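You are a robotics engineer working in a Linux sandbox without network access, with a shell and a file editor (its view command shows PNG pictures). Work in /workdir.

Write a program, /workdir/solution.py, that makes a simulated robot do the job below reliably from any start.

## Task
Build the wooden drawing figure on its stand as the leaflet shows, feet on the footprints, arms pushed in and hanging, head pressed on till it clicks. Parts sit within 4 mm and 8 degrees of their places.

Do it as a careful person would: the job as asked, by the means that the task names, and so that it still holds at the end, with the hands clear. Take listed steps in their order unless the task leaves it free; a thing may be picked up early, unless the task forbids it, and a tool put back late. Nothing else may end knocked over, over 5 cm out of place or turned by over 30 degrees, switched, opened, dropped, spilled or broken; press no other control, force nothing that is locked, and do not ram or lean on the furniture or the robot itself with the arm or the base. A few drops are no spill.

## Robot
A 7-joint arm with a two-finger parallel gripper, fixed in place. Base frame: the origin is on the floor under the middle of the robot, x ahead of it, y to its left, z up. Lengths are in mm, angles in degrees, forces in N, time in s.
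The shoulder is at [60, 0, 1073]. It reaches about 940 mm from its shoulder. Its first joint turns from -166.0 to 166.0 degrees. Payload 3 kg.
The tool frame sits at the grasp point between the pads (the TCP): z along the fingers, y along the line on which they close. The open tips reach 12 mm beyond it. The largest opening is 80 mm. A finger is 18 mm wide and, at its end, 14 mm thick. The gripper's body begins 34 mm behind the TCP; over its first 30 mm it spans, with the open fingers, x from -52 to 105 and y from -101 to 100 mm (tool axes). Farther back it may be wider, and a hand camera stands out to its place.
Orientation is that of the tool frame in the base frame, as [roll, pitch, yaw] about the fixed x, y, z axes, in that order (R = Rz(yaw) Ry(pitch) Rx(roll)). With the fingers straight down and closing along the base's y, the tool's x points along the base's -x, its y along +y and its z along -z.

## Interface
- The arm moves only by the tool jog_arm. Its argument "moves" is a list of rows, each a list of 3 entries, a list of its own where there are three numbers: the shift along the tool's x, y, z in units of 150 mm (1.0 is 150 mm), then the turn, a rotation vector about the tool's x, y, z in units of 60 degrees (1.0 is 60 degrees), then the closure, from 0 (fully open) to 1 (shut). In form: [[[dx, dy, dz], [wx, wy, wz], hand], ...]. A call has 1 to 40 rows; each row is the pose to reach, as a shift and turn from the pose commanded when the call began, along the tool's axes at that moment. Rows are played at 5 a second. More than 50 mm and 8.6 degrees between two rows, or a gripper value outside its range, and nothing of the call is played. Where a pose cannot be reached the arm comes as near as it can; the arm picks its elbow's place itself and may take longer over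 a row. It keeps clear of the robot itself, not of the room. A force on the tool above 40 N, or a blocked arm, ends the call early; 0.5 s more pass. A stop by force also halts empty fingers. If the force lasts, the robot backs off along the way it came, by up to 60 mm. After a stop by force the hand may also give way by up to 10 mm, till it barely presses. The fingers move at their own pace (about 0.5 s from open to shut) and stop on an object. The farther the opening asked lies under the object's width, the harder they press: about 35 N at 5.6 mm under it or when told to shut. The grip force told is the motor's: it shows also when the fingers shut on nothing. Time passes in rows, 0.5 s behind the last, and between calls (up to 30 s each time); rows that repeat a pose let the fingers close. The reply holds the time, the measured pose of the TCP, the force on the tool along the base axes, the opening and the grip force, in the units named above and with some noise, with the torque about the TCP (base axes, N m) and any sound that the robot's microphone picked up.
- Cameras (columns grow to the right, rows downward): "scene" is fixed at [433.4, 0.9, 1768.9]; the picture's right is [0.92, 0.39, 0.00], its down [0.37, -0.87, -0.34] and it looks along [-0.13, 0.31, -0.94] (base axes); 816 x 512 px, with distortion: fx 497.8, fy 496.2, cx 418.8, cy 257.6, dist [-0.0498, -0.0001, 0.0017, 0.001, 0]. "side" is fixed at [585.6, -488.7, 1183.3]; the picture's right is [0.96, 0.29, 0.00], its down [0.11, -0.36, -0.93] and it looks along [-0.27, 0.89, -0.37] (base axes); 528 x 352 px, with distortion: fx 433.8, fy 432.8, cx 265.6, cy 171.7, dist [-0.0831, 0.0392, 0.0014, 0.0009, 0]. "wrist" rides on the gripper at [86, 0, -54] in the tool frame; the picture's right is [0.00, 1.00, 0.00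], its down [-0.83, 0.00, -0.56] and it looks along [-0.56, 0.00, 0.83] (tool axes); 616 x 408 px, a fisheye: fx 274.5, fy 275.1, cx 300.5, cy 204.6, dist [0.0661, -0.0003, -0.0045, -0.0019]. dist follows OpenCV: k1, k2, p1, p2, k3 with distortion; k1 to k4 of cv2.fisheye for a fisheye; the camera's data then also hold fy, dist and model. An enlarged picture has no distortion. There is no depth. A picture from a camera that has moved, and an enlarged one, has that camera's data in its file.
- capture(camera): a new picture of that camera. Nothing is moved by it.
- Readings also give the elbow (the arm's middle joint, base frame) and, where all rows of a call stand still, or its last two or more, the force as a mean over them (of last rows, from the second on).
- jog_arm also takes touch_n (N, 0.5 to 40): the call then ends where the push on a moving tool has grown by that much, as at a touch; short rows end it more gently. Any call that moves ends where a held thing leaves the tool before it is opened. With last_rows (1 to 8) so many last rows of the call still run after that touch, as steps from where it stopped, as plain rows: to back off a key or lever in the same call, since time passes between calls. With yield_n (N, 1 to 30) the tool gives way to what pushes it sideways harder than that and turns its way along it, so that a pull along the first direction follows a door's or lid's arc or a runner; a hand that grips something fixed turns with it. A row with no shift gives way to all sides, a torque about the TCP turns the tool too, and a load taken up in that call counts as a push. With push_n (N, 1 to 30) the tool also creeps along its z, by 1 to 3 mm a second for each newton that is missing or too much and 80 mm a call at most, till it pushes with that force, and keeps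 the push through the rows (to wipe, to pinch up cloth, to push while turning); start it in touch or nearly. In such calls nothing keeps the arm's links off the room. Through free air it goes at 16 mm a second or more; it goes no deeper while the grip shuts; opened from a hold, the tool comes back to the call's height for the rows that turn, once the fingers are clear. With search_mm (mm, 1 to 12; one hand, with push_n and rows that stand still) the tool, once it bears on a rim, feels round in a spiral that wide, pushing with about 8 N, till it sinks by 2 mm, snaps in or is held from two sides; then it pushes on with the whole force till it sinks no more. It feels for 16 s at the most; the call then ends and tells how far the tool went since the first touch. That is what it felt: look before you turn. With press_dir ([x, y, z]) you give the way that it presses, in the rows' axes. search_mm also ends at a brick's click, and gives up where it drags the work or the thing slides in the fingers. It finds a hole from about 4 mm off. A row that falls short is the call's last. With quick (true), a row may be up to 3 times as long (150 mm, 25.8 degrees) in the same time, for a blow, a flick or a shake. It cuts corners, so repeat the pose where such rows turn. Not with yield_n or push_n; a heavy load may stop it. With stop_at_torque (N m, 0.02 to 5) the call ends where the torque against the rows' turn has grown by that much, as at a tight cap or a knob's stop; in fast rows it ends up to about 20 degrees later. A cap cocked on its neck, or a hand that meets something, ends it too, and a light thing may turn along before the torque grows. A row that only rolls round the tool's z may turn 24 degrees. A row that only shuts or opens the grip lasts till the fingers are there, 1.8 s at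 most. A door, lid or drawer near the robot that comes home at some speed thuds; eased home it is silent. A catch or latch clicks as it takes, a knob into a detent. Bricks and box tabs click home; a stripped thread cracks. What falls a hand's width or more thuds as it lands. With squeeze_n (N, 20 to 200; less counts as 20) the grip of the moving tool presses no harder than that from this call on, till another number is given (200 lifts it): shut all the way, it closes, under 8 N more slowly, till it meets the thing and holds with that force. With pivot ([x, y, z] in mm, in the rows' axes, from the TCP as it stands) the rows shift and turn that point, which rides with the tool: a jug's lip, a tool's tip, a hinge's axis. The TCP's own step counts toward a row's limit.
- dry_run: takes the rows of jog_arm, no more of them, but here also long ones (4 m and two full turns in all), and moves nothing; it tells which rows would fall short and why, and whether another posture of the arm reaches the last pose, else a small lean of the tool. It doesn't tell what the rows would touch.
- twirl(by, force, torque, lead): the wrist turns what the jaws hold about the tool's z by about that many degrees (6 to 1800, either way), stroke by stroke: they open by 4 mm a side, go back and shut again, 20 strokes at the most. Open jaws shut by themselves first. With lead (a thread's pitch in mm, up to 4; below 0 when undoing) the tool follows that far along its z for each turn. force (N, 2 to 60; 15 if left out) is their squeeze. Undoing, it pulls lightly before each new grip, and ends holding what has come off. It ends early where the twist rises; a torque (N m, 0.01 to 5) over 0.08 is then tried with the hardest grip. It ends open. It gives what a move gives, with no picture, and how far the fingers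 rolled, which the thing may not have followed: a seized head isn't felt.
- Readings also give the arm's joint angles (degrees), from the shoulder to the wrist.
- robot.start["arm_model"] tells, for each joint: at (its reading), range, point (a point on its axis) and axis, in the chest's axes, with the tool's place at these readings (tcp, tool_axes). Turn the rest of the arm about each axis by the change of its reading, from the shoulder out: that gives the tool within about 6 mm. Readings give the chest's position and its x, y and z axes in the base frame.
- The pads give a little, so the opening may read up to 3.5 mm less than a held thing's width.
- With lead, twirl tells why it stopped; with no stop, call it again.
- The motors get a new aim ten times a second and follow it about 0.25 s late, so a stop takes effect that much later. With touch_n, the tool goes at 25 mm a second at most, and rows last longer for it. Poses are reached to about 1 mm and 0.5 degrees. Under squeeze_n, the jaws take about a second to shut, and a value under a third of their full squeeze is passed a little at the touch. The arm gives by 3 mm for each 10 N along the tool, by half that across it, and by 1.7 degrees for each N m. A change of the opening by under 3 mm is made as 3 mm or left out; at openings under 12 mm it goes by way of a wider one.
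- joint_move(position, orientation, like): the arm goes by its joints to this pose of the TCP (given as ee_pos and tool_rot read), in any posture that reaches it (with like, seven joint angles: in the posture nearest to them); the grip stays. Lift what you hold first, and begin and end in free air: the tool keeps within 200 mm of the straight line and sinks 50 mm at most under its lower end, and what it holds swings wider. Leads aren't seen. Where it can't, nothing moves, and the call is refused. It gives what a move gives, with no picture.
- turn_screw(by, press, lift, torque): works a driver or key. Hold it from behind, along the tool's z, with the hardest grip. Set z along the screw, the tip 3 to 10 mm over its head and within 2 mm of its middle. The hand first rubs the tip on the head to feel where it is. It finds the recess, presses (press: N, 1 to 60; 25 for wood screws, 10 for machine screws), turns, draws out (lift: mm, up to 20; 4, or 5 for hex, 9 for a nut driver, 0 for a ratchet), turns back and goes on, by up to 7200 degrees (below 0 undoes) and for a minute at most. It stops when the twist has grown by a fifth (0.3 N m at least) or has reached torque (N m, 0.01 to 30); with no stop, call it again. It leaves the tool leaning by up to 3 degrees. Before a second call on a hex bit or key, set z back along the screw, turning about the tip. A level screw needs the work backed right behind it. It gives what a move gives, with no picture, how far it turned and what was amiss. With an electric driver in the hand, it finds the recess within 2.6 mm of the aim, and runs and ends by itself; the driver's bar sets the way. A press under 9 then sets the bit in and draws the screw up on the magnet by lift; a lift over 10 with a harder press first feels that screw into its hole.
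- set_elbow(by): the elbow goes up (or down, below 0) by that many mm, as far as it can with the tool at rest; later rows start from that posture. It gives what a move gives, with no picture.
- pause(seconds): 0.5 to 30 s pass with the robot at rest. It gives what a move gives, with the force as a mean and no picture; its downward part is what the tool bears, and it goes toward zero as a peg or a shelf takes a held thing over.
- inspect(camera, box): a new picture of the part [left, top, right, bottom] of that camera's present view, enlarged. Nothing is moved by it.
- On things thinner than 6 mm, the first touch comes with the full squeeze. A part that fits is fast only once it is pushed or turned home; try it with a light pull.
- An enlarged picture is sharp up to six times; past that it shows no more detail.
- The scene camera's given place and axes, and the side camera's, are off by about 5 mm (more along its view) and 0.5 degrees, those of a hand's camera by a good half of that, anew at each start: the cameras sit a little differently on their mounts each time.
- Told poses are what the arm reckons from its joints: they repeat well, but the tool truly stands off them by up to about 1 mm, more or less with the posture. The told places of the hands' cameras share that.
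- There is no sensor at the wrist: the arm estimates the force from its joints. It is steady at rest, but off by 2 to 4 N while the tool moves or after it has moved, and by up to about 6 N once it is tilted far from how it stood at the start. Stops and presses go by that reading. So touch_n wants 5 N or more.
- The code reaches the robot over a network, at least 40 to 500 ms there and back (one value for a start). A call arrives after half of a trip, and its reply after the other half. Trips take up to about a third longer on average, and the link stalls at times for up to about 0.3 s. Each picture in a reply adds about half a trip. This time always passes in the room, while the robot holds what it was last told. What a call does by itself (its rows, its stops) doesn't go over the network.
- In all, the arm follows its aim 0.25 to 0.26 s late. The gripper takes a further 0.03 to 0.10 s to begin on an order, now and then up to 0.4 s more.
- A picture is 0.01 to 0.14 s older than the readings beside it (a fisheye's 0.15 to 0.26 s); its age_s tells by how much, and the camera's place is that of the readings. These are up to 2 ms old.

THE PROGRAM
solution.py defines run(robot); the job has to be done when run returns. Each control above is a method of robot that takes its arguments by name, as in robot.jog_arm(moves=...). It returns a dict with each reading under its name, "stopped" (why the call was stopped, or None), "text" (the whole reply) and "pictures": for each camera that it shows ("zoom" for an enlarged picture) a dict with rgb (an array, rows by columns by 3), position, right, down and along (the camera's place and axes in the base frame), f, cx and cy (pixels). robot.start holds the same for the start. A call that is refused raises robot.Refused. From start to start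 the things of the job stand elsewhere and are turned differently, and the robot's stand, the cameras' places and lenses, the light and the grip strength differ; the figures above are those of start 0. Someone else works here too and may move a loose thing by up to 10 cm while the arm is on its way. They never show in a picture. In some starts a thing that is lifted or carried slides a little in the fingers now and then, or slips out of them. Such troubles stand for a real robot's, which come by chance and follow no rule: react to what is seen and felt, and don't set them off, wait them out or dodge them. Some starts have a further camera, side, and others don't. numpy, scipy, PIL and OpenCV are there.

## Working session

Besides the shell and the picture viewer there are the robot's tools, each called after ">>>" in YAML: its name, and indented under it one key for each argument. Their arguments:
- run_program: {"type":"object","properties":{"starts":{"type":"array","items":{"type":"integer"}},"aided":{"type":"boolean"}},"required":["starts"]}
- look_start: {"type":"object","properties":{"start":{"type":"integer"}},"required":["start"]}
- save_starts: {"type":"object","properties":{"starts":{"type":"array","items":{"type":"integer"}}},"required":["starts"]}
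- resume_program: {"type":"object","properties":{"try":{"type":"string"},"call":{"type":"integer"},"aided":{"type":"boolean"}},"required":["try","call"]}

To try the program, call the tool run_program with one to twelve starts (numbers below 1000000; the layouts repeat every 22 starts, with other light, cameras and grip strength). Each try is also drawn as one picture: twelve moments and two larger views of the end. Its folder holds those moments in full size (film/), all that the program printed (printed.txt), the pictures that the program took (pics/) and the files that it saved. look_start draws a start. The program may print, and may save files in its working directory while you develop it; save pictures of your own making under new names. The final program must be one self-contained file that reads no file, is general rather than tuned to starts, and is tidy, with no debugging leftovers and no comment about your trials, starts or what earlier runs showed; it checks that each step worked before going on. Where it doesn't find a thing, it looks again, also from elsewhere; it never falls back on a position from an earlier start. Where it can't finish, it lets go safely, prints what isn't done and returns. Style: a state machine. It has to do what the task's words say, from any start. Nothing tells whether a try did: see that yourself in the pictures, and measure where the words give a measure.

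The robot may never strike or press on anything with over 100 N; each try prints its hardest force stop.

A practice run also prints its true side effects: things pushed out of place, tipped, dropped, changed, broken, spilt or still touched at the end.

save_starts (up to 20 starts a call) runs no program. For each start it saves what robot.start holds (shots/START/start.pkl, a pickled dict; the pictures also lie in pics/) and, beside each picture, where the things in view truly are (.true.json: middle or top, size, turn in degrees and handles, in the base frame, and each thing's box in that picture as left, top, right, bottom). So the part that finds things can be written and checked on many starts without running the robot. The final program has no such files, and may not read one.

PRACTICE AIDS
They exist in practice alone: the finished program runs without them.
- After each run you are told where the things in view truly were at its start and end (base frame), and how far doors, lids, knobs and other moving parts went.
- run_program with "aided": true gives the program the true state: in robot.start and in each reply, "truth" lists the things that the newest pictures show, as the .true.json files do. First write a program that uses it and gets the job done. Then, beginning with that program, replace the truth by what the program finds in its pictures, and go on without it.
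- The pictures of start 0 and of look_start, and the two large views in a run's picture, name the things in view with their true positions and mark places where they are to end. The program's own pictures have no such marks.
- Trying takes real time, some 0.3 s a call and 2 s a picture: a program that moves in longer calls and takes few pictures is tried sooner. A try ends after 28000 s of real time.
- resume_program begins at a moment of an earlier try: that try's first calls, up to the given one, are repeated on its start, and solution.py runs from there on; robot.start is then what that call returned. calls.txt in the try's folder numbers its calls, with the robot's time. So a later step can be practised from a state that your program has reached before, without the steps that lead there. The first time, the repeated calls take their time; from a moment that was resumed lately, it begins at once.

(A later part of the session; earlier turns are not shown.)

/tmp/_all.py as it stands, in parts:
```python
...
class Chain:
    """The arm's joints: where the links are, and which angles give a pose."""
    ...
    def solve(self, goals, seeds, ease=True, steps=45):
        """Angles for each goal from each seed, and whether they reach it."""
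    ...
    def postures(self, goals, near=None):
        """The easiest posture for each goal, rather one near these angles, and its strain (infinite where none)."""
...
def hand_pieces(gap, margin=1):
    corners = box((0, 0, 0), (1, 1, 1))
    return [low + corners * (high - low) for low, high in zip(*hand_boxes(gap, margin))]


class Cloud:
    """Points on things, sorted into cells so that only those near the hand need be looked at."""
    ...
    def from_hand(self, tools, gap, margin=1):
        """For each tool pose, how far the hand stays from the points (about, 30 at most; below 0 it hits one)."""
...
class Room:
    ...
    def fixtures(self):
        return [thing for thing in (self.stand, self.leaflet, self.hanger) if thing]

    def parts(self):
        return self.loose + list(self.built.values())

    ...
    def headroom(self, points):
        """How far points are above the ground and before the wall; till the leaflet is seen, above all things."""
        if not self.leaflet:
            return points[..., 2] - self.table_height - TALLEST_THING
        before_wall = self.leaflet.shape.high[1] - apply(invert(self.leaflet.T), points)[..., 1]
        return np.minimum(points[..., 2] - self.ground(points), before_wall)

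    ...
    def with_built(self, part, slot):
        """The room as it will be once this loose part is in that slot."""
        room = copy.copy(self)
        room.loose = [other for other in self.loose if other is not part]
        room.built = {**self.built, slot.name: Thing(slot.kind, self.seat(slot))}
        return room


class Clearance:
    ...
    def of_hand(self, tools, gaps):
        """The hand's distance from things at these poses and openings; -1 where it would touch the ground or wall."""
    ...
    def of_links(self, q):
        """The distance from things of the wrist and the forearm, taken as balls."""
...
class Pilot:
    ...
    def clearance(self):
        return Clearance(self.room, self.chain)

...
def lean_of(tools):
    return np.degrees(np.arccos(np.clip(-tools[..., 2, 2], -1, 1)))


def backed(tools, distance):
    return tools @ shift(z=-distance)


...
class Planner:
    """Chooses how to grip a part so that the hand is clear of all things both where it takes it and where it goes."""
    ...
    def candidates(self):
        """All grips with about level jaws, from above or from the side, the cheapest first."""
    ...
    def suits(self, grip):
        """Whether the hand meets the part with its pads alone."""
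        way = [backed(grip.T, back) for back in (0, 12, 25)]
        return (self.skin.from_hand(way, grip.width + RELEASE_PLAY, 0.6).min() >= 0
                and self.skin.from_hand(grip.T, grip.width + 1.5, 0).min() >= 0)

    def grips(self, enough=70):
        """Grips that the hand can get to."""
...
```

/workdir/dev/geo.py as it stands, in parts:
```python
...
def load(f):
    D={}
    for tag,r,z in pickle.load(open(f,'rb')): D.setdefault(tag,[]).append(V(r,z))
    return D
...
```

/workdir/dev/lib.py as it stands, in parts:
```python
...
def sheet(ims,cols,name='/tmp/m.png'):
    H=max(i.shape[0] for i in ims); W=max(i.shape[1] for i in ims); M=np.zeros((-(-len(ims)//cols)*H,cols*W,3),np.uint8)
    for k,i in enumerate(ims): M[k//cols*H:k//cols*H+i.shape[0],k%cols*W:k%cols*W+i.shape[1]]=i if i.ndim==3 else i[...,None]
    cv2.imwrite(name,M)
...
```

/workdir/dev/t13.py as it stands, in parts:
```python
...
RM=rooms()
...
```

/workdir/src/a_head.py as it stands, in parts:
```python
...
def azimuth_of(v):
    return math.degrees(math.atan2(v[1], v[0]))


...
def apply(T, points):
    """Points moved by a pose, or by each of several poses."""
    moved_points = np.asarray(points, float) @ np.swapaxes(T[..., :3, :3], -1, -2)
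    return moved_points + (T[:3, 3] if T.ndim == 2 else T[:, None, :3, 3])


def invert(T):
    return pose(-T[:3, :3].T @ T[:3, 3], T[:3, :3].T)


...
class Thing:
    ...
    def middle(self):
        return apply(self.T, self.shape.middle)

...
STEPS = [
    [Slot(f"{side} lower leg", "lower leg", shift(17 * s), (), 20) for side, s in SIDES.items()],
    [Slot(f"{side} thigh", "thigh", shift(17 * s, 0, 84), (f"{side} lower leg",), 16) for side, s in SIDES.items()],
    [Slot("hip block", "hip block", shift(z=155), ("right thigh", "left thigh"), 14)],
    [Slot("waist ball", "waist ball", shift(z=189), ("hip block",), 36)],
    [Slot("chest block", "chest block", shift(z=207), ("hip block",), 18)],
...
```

```bash
cd /workdir && cat src/g_plan.py; cat dev/lib.py; cat dev/t12.py; cat dev/t13.py
```

```text
# ---------------------------------------------------------------------------------------------------- planning

@dataclass(eq=False)
class Grip:
    """A way to take a part: the tool's pose in the part's frame, the width held, the opening and the posture."""
    T: np.ndarray
    width: float
    opening: float
    cost: float
    q: np.ndarray = None


@dataclass(eq=False)
class Goal:
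    """Where a part is to go: into a slot, turned by `spin` about its peg, or (with no slot) to rest at T."""
    T: np.ndarray
    cost: float
    slot: Slot = None
    spin: float = 0
    standoff: float = 50

    @property
    def out(self):
        return self.T[:3, :3] @ self.slot.axis if self.slot else Z


@dataclass(eq=False)
class Plan:
    part: Thing
    grip: Grip
    goal: Goal
    q: np.ndarray
    cost: float
    exit: list = ()


def lean_of(tools):
    return np.degrees(np.arccos(np.clip(-tools[..., 2, 2], -1, 1)))


def backed(tools, distance):
    return tools @ shift(z=-distance)


def line(start, end, step=8):
    """The poses on a straight way, with the end's attitude."""
    way = (start - end)[:3, 3]
    return np.array([moved(end, way * share) for share in np.linspace(1, 0, int(np.linalg.norm(way) / step) + 2)])


def slot_goals(room, slot):
    """The ways in which a part can go into a slot. An arm is best let go when it nearly hangs."""
    if slot.kind == "arm":
        spins = {spin: abs(spin) / 40 for spin in (0, *(s * a for a in (10, 17, 25, 35, 45, 60, 75, 90) for s in (1, -1)))}
    else:
        spins = dict.fromkeys(range(0, 360, 15 if slot.kind in ROUND else 360 if slot.kind == "lower leg" else 180), 0)
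    seat = room.seat(slot)
    top = max([part.corners[:, 2].max() for part in room.built.values()] + [seat[2, 3] + slot.travel])
    standoff = 70 if slot.kind == "arm" else top - seat[2, 3] + 35
    return [Goal(seat @ turn(slot.axis, spin), cost, slot, spin, standoff) for spin, cost in spins.items()]


def rest_goals(room, part):
    """Free, level places to put a part down, best standing, else the way it lay."""
    spots = np.column_stack([grid(*[np.arange(-600, 601, 25)] * 2) + room.stand.T[:2, 3], np.zeros(49 ** 2)])
    spots[:, 2] = room.ground(spots)
    reach = part.shape.radius if part.kind == "arm" else 40
    level = np.ptp(room.ground(spots[:, None] + lathe((0, reach))[::5]), axis=1) < 1
    spots = spots[level & (room.table.depth(spots) > 80) & (room.headroom(spots + 200 * Z) > 190)]
    space = cKDTree(room.obstacles(part)[:, :2]).query(spots[:, :2])[0]
    merit = np.minimum(space, 140) - 0.1 * np.linalg.norm(spots - part.middle, axis=1)
    merit[space < reach + 15] = -np.inf
    attitudes = [(part.T[:3, :3], 1.5)] + [(np.eye(3), 0)] * (part.kind not in ("head", "arm"))
    goals = []
    while len(goals) < 60 and np.isfinite(merit).any():
        spot = spots[merit.argmax()]
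        for R, cost in attitudes:
            T = pose(R=R)
            T = moved(T, -np.r_[apply(T, part.shape.middle)[:2], apply(T, part.shape.corners)[:, 2].min()])
            goals += [Goal(moved(H @ T, spot), cost + (140 - merit.max()) / 50) for H in headings(0, 30)]
        merit[np.linalg.norm(spots - spot, axis=1) < 90] = -np.inf
    return goals


class Planner:
    """Chooses how to grip a part so that the hand is clear of all things both where it takes it and where it goes."""

    def __init__(self, room, chain, part):
        self.room, self.chain, self.part = room, chain, part
        self.clearance, self.skin = Clearance(room, chain, without=part), Cloud(part.shape.skin)

    def price(self, ways, comfort):
        """The cost and the posture for candidates whose hand passes these (tool poses, gaps); the first is the end."""
        space = np.full(len(ways[0][0]), 99.0)
        for tools, gaps in ways:
            rows = space >= 0
            space[rows] = np.minimum(space[rows], self.clearance.of_hand(tools[rows], gaps[rows]))
        cost, postures = np.full(len(space), np.inf), np.zeros((len(space), 7))
        rows = np.flatnonzero(space >= 0)
        if len(rows):
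            q, strain = self.chain.postures(ways[0][0][rows])
            for tools, _ in ways[::2]:
                passed, reached = self.chain.solve(tools[rows], q, ease=False, steps=10)
                roomy = np.minimum(passed - self.chain.low, self.chain.high - passed).min(1) > 7
                strain[~reached | ~roomy | (self.clearance.of_links(passed) < 5)] = np.inf
            cost[rows], postures[rows] = 0.3 * strain + ramp(space[rows], comfort, 0) ** 2, q
        return cost, postures

    def candidates(self):
        """All grips with about level jaws, from above or from the side, the cheapest first."""
        part, grips = self.part, []
        leans, depths = np.arange(-130, 131, 10), (3, 5.5, 8)
        tips = np.array([turn(Y, lean) @ pose(R=axes(-Z, X)) @ shift(z=-depth) for lean in leans for depth in depths])
        shallow = np.tile([0.05, 0, 0.25], len(leans))
        end_on = 0.5 * ramp(np.abs(np.repeat(leans, len(depths)) + 58), 35, 15)
        for site in GRIP_SITES[part.kind]:
            for spin in site.spins or azimuth_of(part.T[2, :3]) + np.arange(0, 360, 15):
                poses = shift(z=site.height) @ turn(Z, spin) @ turn(X, site.skew) @ tips
                roll, lean = np.abs((part.T @ poses)[:, 2, 1]), lean_of(part.T @ poses)
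                costs = site.cost + shallow + end_on + (lean / 60) ** 2 + 2 * roll
                grips += [Grip(poses[i], site.width, site.width + play, costs[i] + cost)
                          for i in np.flatnonzero((roll < 0.4) & (lean < 95)) for play, cost in ((16, 0), (9, 0.5))]
        return sorted(grips, key=lambda grip: grip.cost)

    def suits(self, grip):
        """Whether the hand meets the part with its pads alone."""
        way = [backed(grip.T, back) for back in (0, 12, 25)]
        return (self.skin.from_hand(way, grip.width + RELEASE_PLAY, 0.6).min() >= 0
                and self.skin.from_hand(grip.T, grip.width + 1.5, 0).min() >= 0)

    def grips(self, enough=70):
        """Grips that the hand can get to."""
        candidates, found = self.candidates(), []
        for first in range(0, len(candidates), 150):
            batch = np.array(candidates[first:first + 150])
            tools, gaps = self.part.T @ np.array([g.T for g in batch]), np.array([g.opening for g in batch])
            rows = [i for i, space in enumerate(self.clearance.of_hand(tools, gaps)) if space >= 0 and self.suits(batch[i])]
            ways = [(backed(tools[rows], back), gaps[rows]) for back in (0, 20, 45, 80, 120)]
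            found += [Grip(grip.T, grip.width, grip.opening, grip.cost + cost, q)
                      for grip, cost, q in zip(batch[rows], *self.price(ways, 14)) if np.isfinite(cost)]
            if len(found) >= enough:
                break
        return found

    def placings(self, grips, goals, enough=25):
        """Plans that take the part with one of the grips to one of the goals, the cheapest first."""
        pairs = [(grip, goal) for grip in grips for goal in goals]
        if not pairs:
            return []
        tools = np.array([goal.T @ grip.T for grip, goal in pairs])
        costs = np.array([grip.cost + goal.cost for grip, goal in pairs]) + (lean_of(tools) / 70) ** 2
        order = [i for i in np.argsort(costs) if lean_of(tools[i]) < 100]
        plans = []
        for first in range(0, len(order), 100):
            rows = order[first:first + 100]
            ends, widths = tools[rows], np.array([pairs[i][0].width for i in rows])
            lifts = np.array([pose(pairs[i][1].out * pairs[i][1].standoff) - np.eye(4) for i in rows])
            ways = [(backed(ends, back), widths + RELEASE_PLAY) for back in (0, 20, 45, 60, 80)]
            ways += [(ends + lifts * share, widths) for share in (0.12, 0.3, 0.6, 1)]
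            plans += [Plan(self.part, *pairs[i], q, costs[i] + cost)
                      for i, cost, q in zip(rows, *self.price(ways, 5)) if np.isfinite(cost)]
            if len(plans) >= enough:
                break
        return sorted(plans, key=lambda plan: plan.cost)

    def exit(self, grip):
        """Shifts that take the gripped part from its place into free air, round what is above it; or None."""
        start, hold = self.part.T @ grip.T, invert(grip.T)
        least = min(2, self.clearance.of_load(self.part.T, self.part.shape)[0] - 1)
        asides = [0 * X] + [heading(azimuth) * far for far in (40, 90) for azimuth in range(0, 360, 45)]
        for aside in asides:
            corners = [0 * Z, 20 * Z, 20 * Z + aside]
            way = np.concatenate([line(moved(start, a), moved(start, b)) for a, b in zip(corners, corners[1:])])
            rise = np.array([moved(way[-1], Z * z) for z in range(30, 181, 10)])
            tools = np.concatenate([way, rise])
            hand = self.clearance.of_hand(tools, grip.width)
            load = self.clearance.of_load(tools @ hold, self.part.shape)
            if hand.min() >= 0 and load.min() >= least:
                tight = np.flatnonzero(np.minimum(hand, load)[len(way):] < TRANSIT_MARGIN)
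                return corners[1:] * bool(aside.any()) + [corners[-1] + Z * (40 + 10 * max(tight, default=-1))]
        return None

    def carry(self, grips, goals):
        """The cheapest plan that lifts the part and takes it to one of the goals; or None."""
        exits = {}
        for plan in self.placings(grips, goals):
            if plan.grip not in exits:
                exits[plan.grip] = self.exit(plan.grip)
            if exits[plan.grip]:
                plan.exit = exits[plan.grip]
                return plan
        return None


def plan_step(room, chain, slots, look_ahead=True):
    """The plan for the next of these slots; of a pair, the one that also leaves a good way for the other part."""
    parts = [part for part in room.loose if part.kind == slots[0].kind]
    options = []
    for part in parts:
        planner = Planner(room, chain, part)
        grips = planner.grips()
        options += [plan for plan in (planner.carry(grips, slot_goals(room, slot)) for slot in slots) if plan]
    if look_ahead and len(slots) > 1 and len(parts) > 1:
        for plan in options:
            others = [slot for slot in slots if slot is not plan.goal.slot]
            second = plan_step(room.with_built(plan.part, plan.goal.slot), chain, others, False)
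            plan.cost += second.cost if second else 20
    return min(options, key=lambda plan: plan.cost, default=None)


def plan_detour(room, chain, kind):
    """A plan that puts a part of this kind, or else one that is in its way, where it is easier to take; or None."""
    wanted = [part for part in room.loose if part.kind == kind]
    distances = {part: min(np.linalg.norm(part.middle - other.middle) for other in wanted) for part in room.loose}
    for part in sorted(room.loose, key=distances.get):
        if distances[part] < 140:
            planner = Planner(room, chain, part)
            plan = planner.carry(planner.grips(25), rest_goals(room, part))
            if plan:
                return plan
    return None
import glob,json,pickle,time,sys
_src=''.join(open(f).read() for f in sorted(glob.glob('/workdir/src/[a-y]_*.py')))
open('/tmp/_all.py','w').write(_src)
exec(compile(_src,'/tmp/_all.py','exec'))
np.set_printoptions(precision=2,suppress=True,linewidth=170)
def loadview(f,mount=None):
    z=json.load(open(f[:-3]+'json')); z['rgb']=cv2.imread(f)[...,::-1].copy(); v=View(z,np.ones(3))
    if mount is not None: v.T=v.told@mount
    return v
def mount_of(m): return pose(m[:3],Rotation.from_rotvec(m[3:],degrees=True).as_matrix())
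def overlay(v,bodies,size=None,step=6,gain=1.0):
    im=np.clip(v.rgb[...,::-1]*gain,0,255).astype(np.uint8).copy()
    for k,pcs in enumerate(bodies):
        for u in v.outline(pcs,step)[1]: cv2.circle(im,(int(u[0]*16),int(u[1]*16)),14,[(255,0,255),(255,255,0),(0,0,255),(255,0,0)][k%4],-1,cv2.LINE_AA,4)
    return im if size is None else cv2.resize(im,(size,int(size*im.shape[0]/im.shape[1])),interpolation=cv2.INTER_AREA)
def sheet(ims,cols,name='/tmp/m.png'):
    H=max(i.shape[0] for i in ims); W=max(i.shape[1] for i in ims); M=np.zeros((-(-len(ims)//cols)*H,cols*W,3),np.uint8)
    for k,i in enumerate(ims): M[k//cols*H:k//cols*H+i.shape[0],k%cols*W:k%cols*W+i.shape[1]]=i if i.ndim==3 else i[...,None]
    cv2.imwrite(name,M)
def loadrun(d,mount=None):
    log=json.load(open(d+'/log.json')); F=sorted(glob.glob(d+'/pics/*zoom.png')); out={}; g=np.ones(3)
    for tag,e in log.items():
        f=F[e['n']]; z=json.load(open(f[:-3]+'json')); z['rgb']=cv2.imread(f)[...,::-1].copy(); v=View(z,g); g=v.gains
        if mount is not None: v.T=v.told@mount
        v.covered=v.silhouette([apply(np.array(e['at']),p) for p in hand_pieces(e['gap'],0.5)[:7]],2); out[tag]=v
    return out
RUNS=sorted(glob.glob('/workdir/runs/01[67]_*'),key=lambda d:int(d.split('start')[1]))
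from t6 import *
import os
def rooms():
    if os.path.exists('/tmp/rooms2.pkl'): return pickle.load(open('/tmp/rooms2.pkl','rb'))
    out={}
    for d in RUNS:
        n,V,room=setup(d); room.boards.sort(key=lambda b:apply(invert(room.leaflet.T),b.T[:3,3])[0])
        for b in room.boards:
            if b.T[:3,0]@room.leaflet.T[:3,0]<0: b.T=b.T@turn(Z,180)
        for z in (1,0):
            views=[V[k] for k in V if k.startswith('zone%d'%z)]; b=room.boards[z]; room.hanger=find_hanger(views,b) or room.hanger
            room.loose+=find_parts(views,room,b.T[:3,3],290,KIT)[0]
        for p in room.loose:
            if angle_between(p.T[:3,2],Z)<(13 if p.kind=='waist ball' else 5): p.T=pose(np.r_[p.T[:2,3],room.ground(p.T[None,:3,3])],axes(Z,p.T[:3,0]))
            p.T=moved(p.T,-Z*np.min(p.corners[:,2]-room.ground(p.corners)))
        out[n]=room
    pickle.dump(out,open('/tmp/rooms2.pkl','wb')); return out
def describe(plan,room):
    G=plan.part.T@plan.grip.T; P=plan.goal.T@plan.grip.T; S=room.stand.T
    return '%-15s tilt %3.0f cost %5.2f | tcp z %5.1f lean %3.0f open %.0f/%.0f | pick lean %2.0f | place lean %2.0f from %4.0f cam %s spin %d | exit %s'%(plan.goal.slot.name if plan.goal.slot else 'REST '+plan.part.kind,angle_between(plan.part.T[:3,2],Z),plan.cost,plan.grip.T[2,3],angle_between(plan.grip.T[:3,2],-Z),plan.grip.width,plan.grip.opening,lean_of(G),lean_of(P),azimuth_of(-P[:3,2]@S[:3,:3]),'up' if P[2,0]>0.05 else 'down' if P[2,0]<-.05 else '-',plan.goal.spin,np.round(plan.exit[-1]) if len(plan.exit) else '')
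if __name__=='__main__':
  for n,room in rooms().items():
    if sys.argv[1:] and str(n) not in sys.argv[1:]: continue
    chain=Chain(pickle.load(open(f'../shots/{n}/start.pkl','rb'))); print('== start',n)
    for step in STEPS:
        while (slots:=[s for s in step if s.name not in room.built]):
            t=time.time(); plan=plan_step(room,chain,slots)
            if not plan:
                plan=plan_detour(room,chain,slots[0].kind); print('   NO PLAN',slots[0].name,plan and describe(plan,room))
                room=room.with_built([p for p in room.loose if p.kind==slots[0].kind][0],slots[0]); continue
            print('  ',describe(plan,room),'t %.1f'%(time.time()-t)); room=room.with_built(plan.part,plan.goal.slot)
    for name in ('left arm','right arm'):
        t=time.time(); pl=Planner(room,chain,room.built[name]); ps=pl.placings(pl.grips(20),[Goal(room.drawn(name),0,SLOTS[name],0,0)]); print('   trim',ps and describe(ps[0],room),'t %.1f'%(time.time()-t))
from t12 import *
import collections
RM=rooms()
def upto(n,kind):
    room=RM[n]
    for step in STEPS:
        if step[0].kind==kind: break
        for s in step: room=room.with_built([p for p in room.loose if p.kind==s.kind][0],s)
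    return room,Chain(pickle.load(open(f'../shots/{n}/start.pkl','rb')))
if __name__=='__main__':
  for n,kind in ((1,'arm'),(4,'head'),(1,'head')):
    room,chain=upto(n,kind)
    for part in [p for p in room.loose if p.kind==kind]:
        pl=Planner(room,chain,part); C=pl.candidates(); print(n,kind,'low',(part.corners[:,2]-room.ground(part.corners)).min().round(1),'cands',len(C),'site h',[(apply(part.T,[0,0,s[0]])[2]-room.ground(part.T[None,:3,3])[0]).round(1) for s in GRIP_SITES[kind]])
        cnt=collections.Counter()
        for g in C:
            tool=part.T@g.T
            if room.headroom(apply(tool,np.vstack(hand_pieces(g.opening)))).min()<0: cnt['ground']+=1
            elif pl.clearance.of_hand(tool,g.opening)[0]<0: cnt['things']+=1
            elif not pl.suits(g): cnt['suits']+=1
            else: cnt['ok']+=1
        G=pl.grips(); print('   ',dict(cnt),'grips',len(G),[(round(g.T[2,3]),round(angle_between(g.T[:3,2],-Z))) for g in G[:12]])
```

View /workdir/start0/pics/000_scene.png

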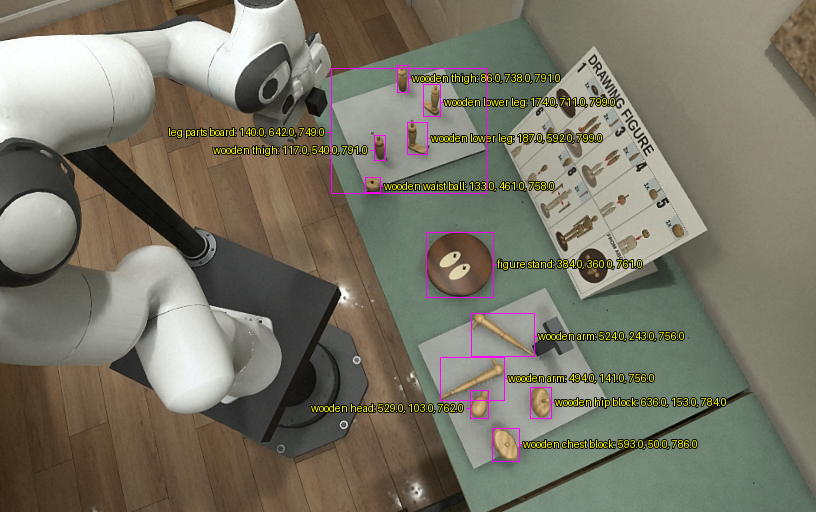

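```bash
cd /workdir/dev && cat t14.py; cat t6.py | head -30; cat e13.py; ls /tmp/*.pkl; ls ../runs; cat ../shots/7/*.true.json 2>/dev/null | head -5; ls ../shots/7 ../shots/7/pics
```

```text
from t13 import *
ims=[]
for n,kind in ((1,'arm'),(4,'head'),(1,'head'),(4,'arm')):
    room,chain=upto(n,kind); B=room.boards[1].T; im=np.full((500,500,3),255,np.uint8)
    def px(P): u=apply(invert(B),P)[:,:2]*[1,-1]*1.2+250; return u.astype(np.int32)
    for t in room.boards+room.fixtures()+room.parts():
        for p in t.pieces: cv2.polylines(im,[cv2.convexHull(px(p))],True,(0,0,0))
    for part in [p for p in room.loose if p.kind==kind]:
        pl=Planner(room,chain,part); cnt=collections.Counter(); best=(-99,None)
        for g in pl.candidates():
            tool=part.T@g.T
            if room.headroom(apply(tool,np.vstack(hand_pieces(g.opening)))).min()<0: continue
            ds={t.kind:hand_distance(tool,g.opening,t.skin)[0] for t in room.fixtures()+room.parts() if t is not part}
            for k,v in ds.items(): cnt[k]+=v<0
            if min(ds.values())>best[0]: best=(min(ds.values()),tool,g)
        print(n,kind,{k:int(v) for k,v in cnt.items() if v},best[0],best[2].T[2,3],lean_of(best[1]))
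        for p in hand_pieces(best[2].opening): cv2.polylines(im,[cv2.convexHull(px(apply(best[1],p)))],True,(0,0,255))
    ims.append(im)
sheet(ims,4)
from t4 import *
R=pickle.load(open('/tmp/rooms.pkl','rb'))
KIT=["lower leg"]*2+["thigh"]*2+["hip block","waist ball","chest block","head"]+["arm"]*2
def setup(d):
    n=int(d.split('start')[1]); r=R[n]; V=loadrun(d,r['mount']); room=Room(); room.table_height=r['h']
    room.stand=Thing('stand',r['stand']); room.leaflet=Thing('leaflet',r['leaflet']); room.boards=[Thing('board',b) for b in r['boards']]
    over=[V[k] for k in V if k.startswith('over')]
    room.table=TableTop(over,room.table_height,room.stand.T[:3,3],room.boards+[room.stand])
    return n,V,room
if __name__=='__main__':
  sel=[int(a) for a in sys.argv[1:]]; ims=[]
  for d in RUNS:
    if sel and int(d.split('start')[1]) not in sel: continue
    n,V,room=setup(d); tr=[t for t in truth_of(n) if t['name'].startswith('wooden')]
    room.boards.sort(key=lambda b:apply(invert(room.leaflet.T),b.T[:3,3])[0])
    print('== start',n)
    for z in (1,0):
        views=[V[k] for k in V if k.startswith('zone%d'%z)]; b=room.boards[z]; t=time.time()
        h=find_hanger(views,b); t1=time.time()-t
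        if h: room.hanger=h
        parts,left=find_parts(views,room,b.T[:3,3],290,KIT); t2=time.time()-t
        print(' zone',z,'hanger',None if h is None else (h.T[:3,3].round(0),round(azimuth_of(h.T[:3,0]))),'left',len(left),'t %.1f %.1f'%(t1,t2))
        for p in parts:
            c=[t for t in tr if t['name']=='wooden '+p.kind]; t=min(c,key=lambda t:np.linalg.norm(p.middle-t['centre'])); e=p.middle-t['centre']
            print('    %-12s q %.2f err'%(p.kind,p.quality),e.round(1),'tilt %.0f/%d'%(angle_between(p.T[:3,2],Z),t['tilt']),'BAD' if np.linalg.norm(e)>6 else '')
            if np.linalg.norm(e)<6: tr.remove(t)
        v=views[2]; im=overlay(v,[p.pieces for p in parts]+([h.pieces] if h else []))
        for u in v.project(left): cv2.circle(im,(int(u[0]),int(u[1])),1,(0,255,0),-1)
        ims.append(cv2.resize(im,(500,500),interpolation=cv2.INTER_AREA))
    print('  MISSED',[(t['name'],t['centre'],t['tilt']) for t in tr])
import json
def run(robot):
    hand=Hand(robot); room=Room(); pilot=Pilot(hand,room)
    th={t['name']:t for t in robot.start['truth']}
    S=np.array(th['figure stand']['centre'])+[0,0,2]; az=azimuth_of(-S); log={}
    hand.slide(moved(hand.at,Z*(1150-hand.at[2,3])))
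    n=[0]
    def keep(tag,v):
        if v is None: print('no view',tag); return
        log[tag]=dict(at=hand.at.tolist(),gap=hand.gap,n=n[0]); n[0]+=1
    side=heading(az+90)
    for k,(lat,da) in enumerate(((-250,25),(0,0),(250,-25))):
        c=S+side*lat
        keep('over%d'%k,pilot.look(c+lathe((0,420)),az+da,72,500))
    yaw=-45 if S[1]>250 else -90
    room.leaflet=Thing('leaflet',pose(S+[0,0,-22])@turn(Z,yaw)@shift(-40,165,0))
    for k,(da,el,d) in enumerate(((-100,60,210),(-50,80,240),(0,45,200),(0,85,300),(50,60,180),(110,65,230))):
        keep('cal%d'%k,pilot.look(S+lathe((0,75)),az+da,el,d))
    for z,lat in enumerate((-350,290)):
        c=S+heading(yaw)*lat; a=azimuth_of(-c)
        for k,(da,el) in enumerate(((-75,58),(-20,52),(0,85),(30,55),(85,60))[::1-2*z]):
            keep('zone%d_%d'%(z,k),pilot.look(c+lathe((0,215),(60,215))-[0,0,15],a+da,el,450))
    json.dump(log,open('log.json','w'))
/tmp/Ms.pkl
/tmp/rooms.pkl
/tmp/rooms2.pkl
003_start0
004_start0
005_start0
006_start13
006_start5
007_start13
008_start13
009_start0
010_start0
011_start0
012_start0
013_start0
014_start0
015_start0
016_start4
016_start7
017_start1
017_start10
017_start12
017_start15
017_start8
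017_start9
018_start10
018_start12
019_start0
020_start0
021_start0
022_start0
../shots/7:
pics
start.pkl

../shots/7/pics:
000_scene.json
000_scene.png
000_scene.true.json
000_side.json
000_side.png
000_side.true.json
000_wrist.json
000_wrist.png
000_wrist.true.json
```

```bash
cd /workdir/dev && cat > t14.py <<'EOF'
from t13 import *
ims=[]
def upto2(n,kind,skip=0):
    room=RM[n]; chain=Chain(pickle.load(open(f'../shots/{n}/start.pkl','rb')))
    for step in STEPS:
        if step[0].kind==kind: break
        for s in step: room=room.with_built([p for p in room.loose if p.kind==s.kind][0],s)
    return room,chain
if __name__=='__main__':
  for n,kind in ((7,'head'),(9,'arm'),(12,'arm')):
    room,chain=upto2(n,kind); B=room.boards[1].T; im=np.full((560,560,3),255,np.uint8)
    def px(P): u=apply(invert(B),P)[:,:2]*[1,-1]*1.0+280; return u.astype(np.int32)
    for t in room.boards+room.fixtures()+room.parts():
        for p in t.pieces: cv2.polylines(im,[cv2.convexHull(px(p))],True,(0,0,0))
    for part in [p for p in room.loose if p.kind==kind]:
        pl=Planner(room,chain,part); cnt=collections.Counter(); best=(-99,None)
        clouds={t.kind+str(i):Cloud(t.skin) for i,t in enumerate(room.fixtures()+room.parts()) if t is not part}
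        C=pl.candidates(); g0=0; ok=[]
        for g in C:
            tool=part.T@g.T
            if room.headroom(apply(tool,np.vstack(hand_pieces(g.opening)))).min()<0: g0+=1; continue
            ds={k:c.from_hand(tool,g.opening)[0] for k,c in clouds.items()}
            for k,v in ds.items(): cnt[k]+=v<0
            if min(ds.values())>=0: ok.append(g)
            if min(ds.values())>best[0]: best=(min(ds.values()),tool,g)
        print(n,kind,'cands',len(C),'ground',g0,{k:int(v) for k,v in cnt.items() if v},'ok',len(ok),'suits',sum(pl.suits(g) for g in ok),'grips',len(pl.grips()),'best',best[0],best[2].T[2,3],lean_of(best[1]))
        for p in hand_pieces(best[2].opening): cv2.polylines(im,[cv2.convexHull(px(apply(best[1],p)))],True,(0,0,255))
    ims.append(im)
  sheet(ims,3)
EOF
time python t14.py
```

```text
7 head cands 6078 ground 5449 {'leaflet1': 254, 'hanger2': 544, 'arm4': 4} ok 15 suits 15 grips 2 best 8.068191528320312 28.171572875253812 40.568372734718295
9 arm cands 3528 ground 3292 {'hanger2': 196, 'arm4': 100} ok 30 suits 30 grips 30 best 17.47999382019043 -27.26383885339465 19.24476122677231
9 arm cands 3528 ground 3286 {'hanger2': 232, 'arm3': 6} ok 10 suits 10 grips 0 best 10.198043823242188 -26.0 28.081322913825705
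12 arm cands 3528 ground 3164 {'hanger2': 238} ok 126 suits 118 grips 70 best 29.98749542236328 -101.88111078829118 19.52786969204256
12 arm cands 3528 ground 3370 {'hanger2': 122} ok 36 suits 36 grips 0 best 15.972236633300781 -26.0 32.24987568845031
real	0m7.051s
user	0m7.551s
sys	0m0.260s
```

View /tmp/m.png

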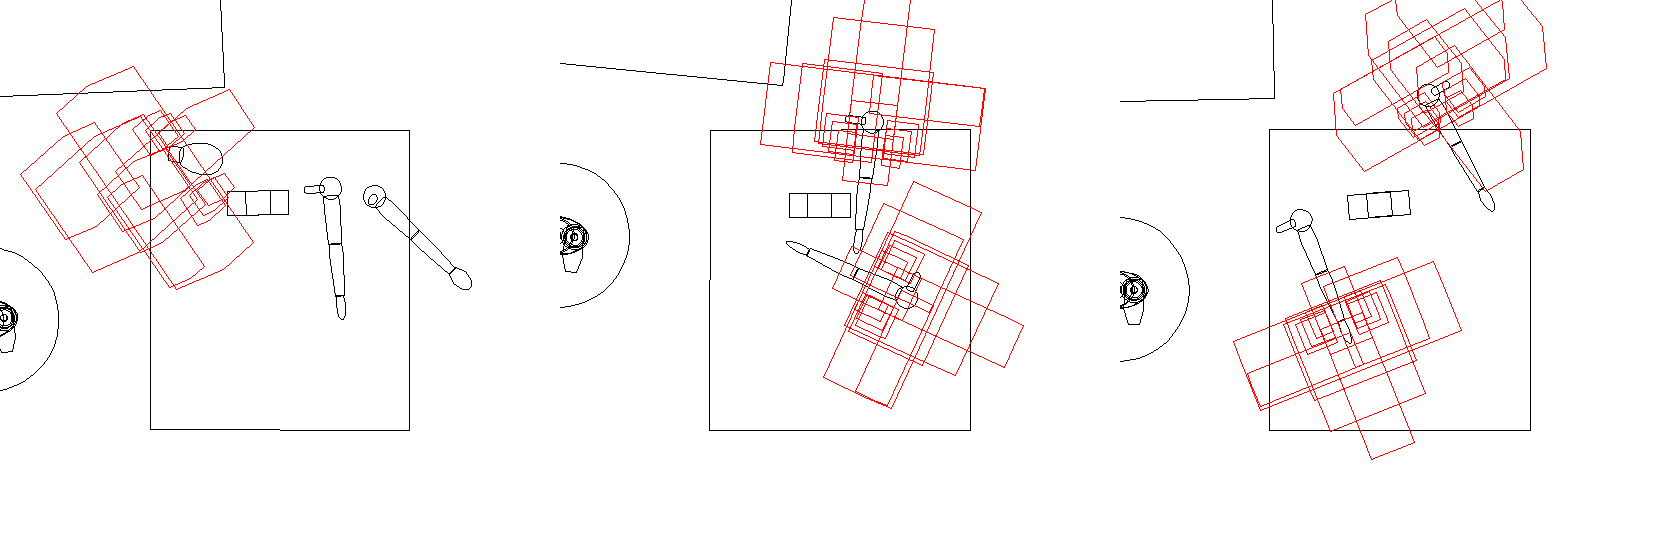

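```bash
cd /workdir/dev && cat > t15.py <<'EOF'
from t14 import *
for n,kind in ((7,'head'),(9,'arm'),(12,'arm')):
    room,chain=upto2(n,kind)
    for part in [p for p in room.loose if p.kind==kind]:
        pl=Planner(room,chain,part)
        if len(pl.grips())>5: continue
        print('==',n,kind,part.middle.round(0),'dist from base',np.linalg.norm(part.middle[:2]-[60,0]).round(0),'hanger',room.hanger.T[:3,3].round(0))
        for g in pl.candidates():
            tool=part.T@g.T
            if pl.clearance.of_hand(tool,g.opening)[0]<0 or g.opening-g.width>10: continue
            sp=[pl.clearance.of_hand(backed(tool,b),g.opening)[0] for b in (0,20,45,80,120)]
            q,s=chain.postures(tool)
            ls=[];rs=[]
            for b in (0,45,120):
                p,r=chain.solve(backed(tool,b)[None],q,ease=False,steps=10); ls.append(pl.clearance.of_links(p)[0]); rs.append(bool(r[0]))
            print('  z %.0f lean %.0f az %.0f'%(g.T[2,3],lean_of(tool),azimuth_of(-tool[:3,2])),np.round(sp),'strain',s.round(1),rs,np.round(ls),q[0].round(0))
EOF
time python t15.py
```

```text
== 7 head [540. 359. 765.] dist from base 600.0 hanger [553. 283. 749.]
  z 31 lean 23 az 115 [ 0.  6. 10. 19. 29.] strain [1.] [True, True, True] [-52. -51. -12.] [ 94.  63. -56. 107.  40.  47. 102.]
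  z 31 lean 23 az 136 [ 0.  8. 16. 25. 30.] strain [0.1] [True, True, True] [33. 13.  1.] [ 48.  37.  -9. 114. -35.  31. -79.]
  z 30 lean 40 az 173 [ 4. 12. 18. 18.  6.] strain [0.4] [True, True, True] [-28. -46. -35.] [  91.   56.  -45.  127.   17.   -8. -123.]
  z 30 lean 30 az 174 [ 0.  6. 14. 18. 30.] strain [0.3] [True, True, True] [-13. -30. -43.] [  80.   46.  -37.  127.    6.   -2. -123.]
  z 31 lean 13 az 126 [ 0.  2.  2.  5. 30.] strain [0.3] [True, True, True] [29. 51. 53.] [  16.   40.   23.  111.  -47.   41. -188.]
  z 29 lean 40 az 173 [ 5. 13. 18. 20.  5.] strain [0.4] [True, True, True] [-28. -45. -34.] [  92.   56.  -45.  128.   17.   -8. -122.]
== 9 arm [671. 320. 758.] dist from base 690.0 hanger [627. 326. 749.]
  z -28 lean 18 az 44 [ 8.  9. 14. 20. 30.] strain [0.1] [True, True, False] [27. 52. 71.] [  21.   72.   17.   48.  -21.   81. -188.]
  z -40 lean 28 az 44 [ 8.  9. 16. 26. 30.] strain [inf] [False, False, False] [21. 57. 56.] [  29.   75.    2.   39.   -8.   93. -192.]
  z -51 lean 28 az 44 [ 7.  8.  9. 19. 30.] strain [inf] [False, False, False] [  9.  49. -39.] [  28.   82.    4.   27.  -11.   99. -193.]
  z -27 lean 18 az 44 [ 8.  9. 14. 21. 30.] strain [0.2] [True, True, False] [29. 53. 67.] [  21.   72.   18.   47.  -21.   81. -188.]
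  z -26 lean 28 az 44 [10. 18. 27. 30. 30.] strain [inf] [False, False, False] [23. 72. 57.] [  29.   75.    1.   39.   -7.   93. -193.]
== 12 arm [808. 238. 753.] dist from base 785.0 hanger [706. 257. 749.]
  z -29 lean 9 az 74 [ 5.  8. 11. 11. 16.] strain [inf] [False, False, False] [ 8. 35. 82.] [ 22.  93.  -5.   8.  -2.  83. -51.]
  z -41 lean 19 az 74 [ 0.  5. 11. 16. 24.] strain [inf] [False, False, False] [17. 58. 51.] [ 27.  73. -10.  44.  -4.  75. -49.]
  z -29 lean 9 az 74 [ 5.  7. 11. 11. 14.] strain [inf] [False, False, False] [ 9. 39. 53.] [ 23.  86.  -5.  22.  -2.  78. -51.]
  z -29 lean 9 az 74 [ 5.  8. 11. 11. 19.] strain [inf] [False, False, False] [ 9. 37. 51.] [ 22.  93.  -5.   8.  -2.  83. -51.]
  z -27 lean 19 az 74 [11. 16. 22. 29. 30.] strain [inf] [False, False, False] [ 12. -42.  42.] [ 30.  66. -11.  57.  -3.  69. -49.]
  z -30 lean 15 az -20 [ 2.  3.  4.  7. 30.] strain [inf] [False, False, False] [ 22. -34. 114.] [ 14.  65.   7.  59.   2.  68. -57.]
  z -29 lean 17 az 15 [ 6.  9. 14. 19. 30.] strain [inf] [False, False, False] [ 23.  39. -34.] [ 19.  84.   1.  22.   0.  90. -56.]
  z -30 lean 15 az -20 [ 2.  3.  4.  7. 30.] strain [inf] [False, False, False] [ 22. -34.  96.] [ 13.  64.   7.  62.   2.  66. -57.]
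  z -30 lean 15 az -20 [ 2.  3.  4.  7. 30.] strain [inf] [False, False, False] [16. 30. 12.] [  16.   97.   33.    8.  -25.   94. -207.]
  z -30 lean 15 az -20 [ 2.  3.  4.  7. 30.] strain [inf] [False, False, False] [22. 58. 67.] [  14.   94.   36.    8.  -28.   91. -207.]
  z -40 lean 32 az 49 [ 6. 13. 21. 30. -1.] strain [inf] [False, False, False] [ 10.  31. -30.] [ 32.  49. -11.  88.  -2.  74. -56.]
  z -30 lean 15 az -20 [ 2.  3.  5.  7. 30.] strain [inf] [False, False, False] [18. 49. 72.] [ 15.  78.   7.  34.   2.  79. -57.]
  z -27 lean 19 az 74 [ 5.  8. 22. 29. 30.] strain [inf] [False, False, False] [-26.  41.  61.] [  18.   77.   13.   37.  -27.   80. -207.]
  z -29 lean 17 az 15 [ 6.  9. 14. 19. 30.] strain [inf] [False, False, False] [ 15.  29. -12.] [ 19.  57.   1.  71.   0.  69. -56.]
  z -30 lean 15 az -20 [ 2.  3.  5.  7. 30.] strain [inf] [False, False, False] [-11. -33.  96.] [  17.   97.   33.    8.  -25.   95. -207.]
  z -29 lean 17 az 15 [ 6.  9. 14. 19. 30.] strain [inf] [False, False, False] [-22. -28. -30.] [  25.   97.   19.    8.  -20.  113. -207.]
  z -27 lean 24 az 110 [ 6.  1.  1.  1. 23.] strain [inf] [False, True, True] [-2. 33. 26.] [ 28.  85. -11.  27. -13.  72. -39.]
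  z -27 lean 24 az 37 [10. 15. 21. 29. 30.] strain [inf] [False, False, False] [ 22. -17.  88.] [ 20.  97.  -5.   8.  -0. 129. -56.]
  z -26 lean 32 az 49 [16. 22. 30. 30. -1.] strain [inf] [False, False, False] [-19.  38.  38.] [ 33.  56. -12.  76.  -1.  77. -56.]
  z -26 lean 32 az 98 [ 1.  1.  1.  7. 30.] strain [inf] [False, False, False] [-0. 15.  4.] [ 29.  96. -19.   8.  -9.  89. -40.]
  z -29 lean 17 az 15 [ 6.  9. 14. 19. 30.] strain [inf] [False, False, False] [16. 31. 42.] [  24.   97.   26.    8.  -27.  107. -207.]
  z -27 lean 24 az 37 [10. 15. 21. 29. 30.] strain [inf] [False, False, False] [-4. 21. 69.] [  10.   63.   19.   65.  -25.   81. -207.]
real	0m6.734s
user	0m7.210s
sys	0m0.256s
```

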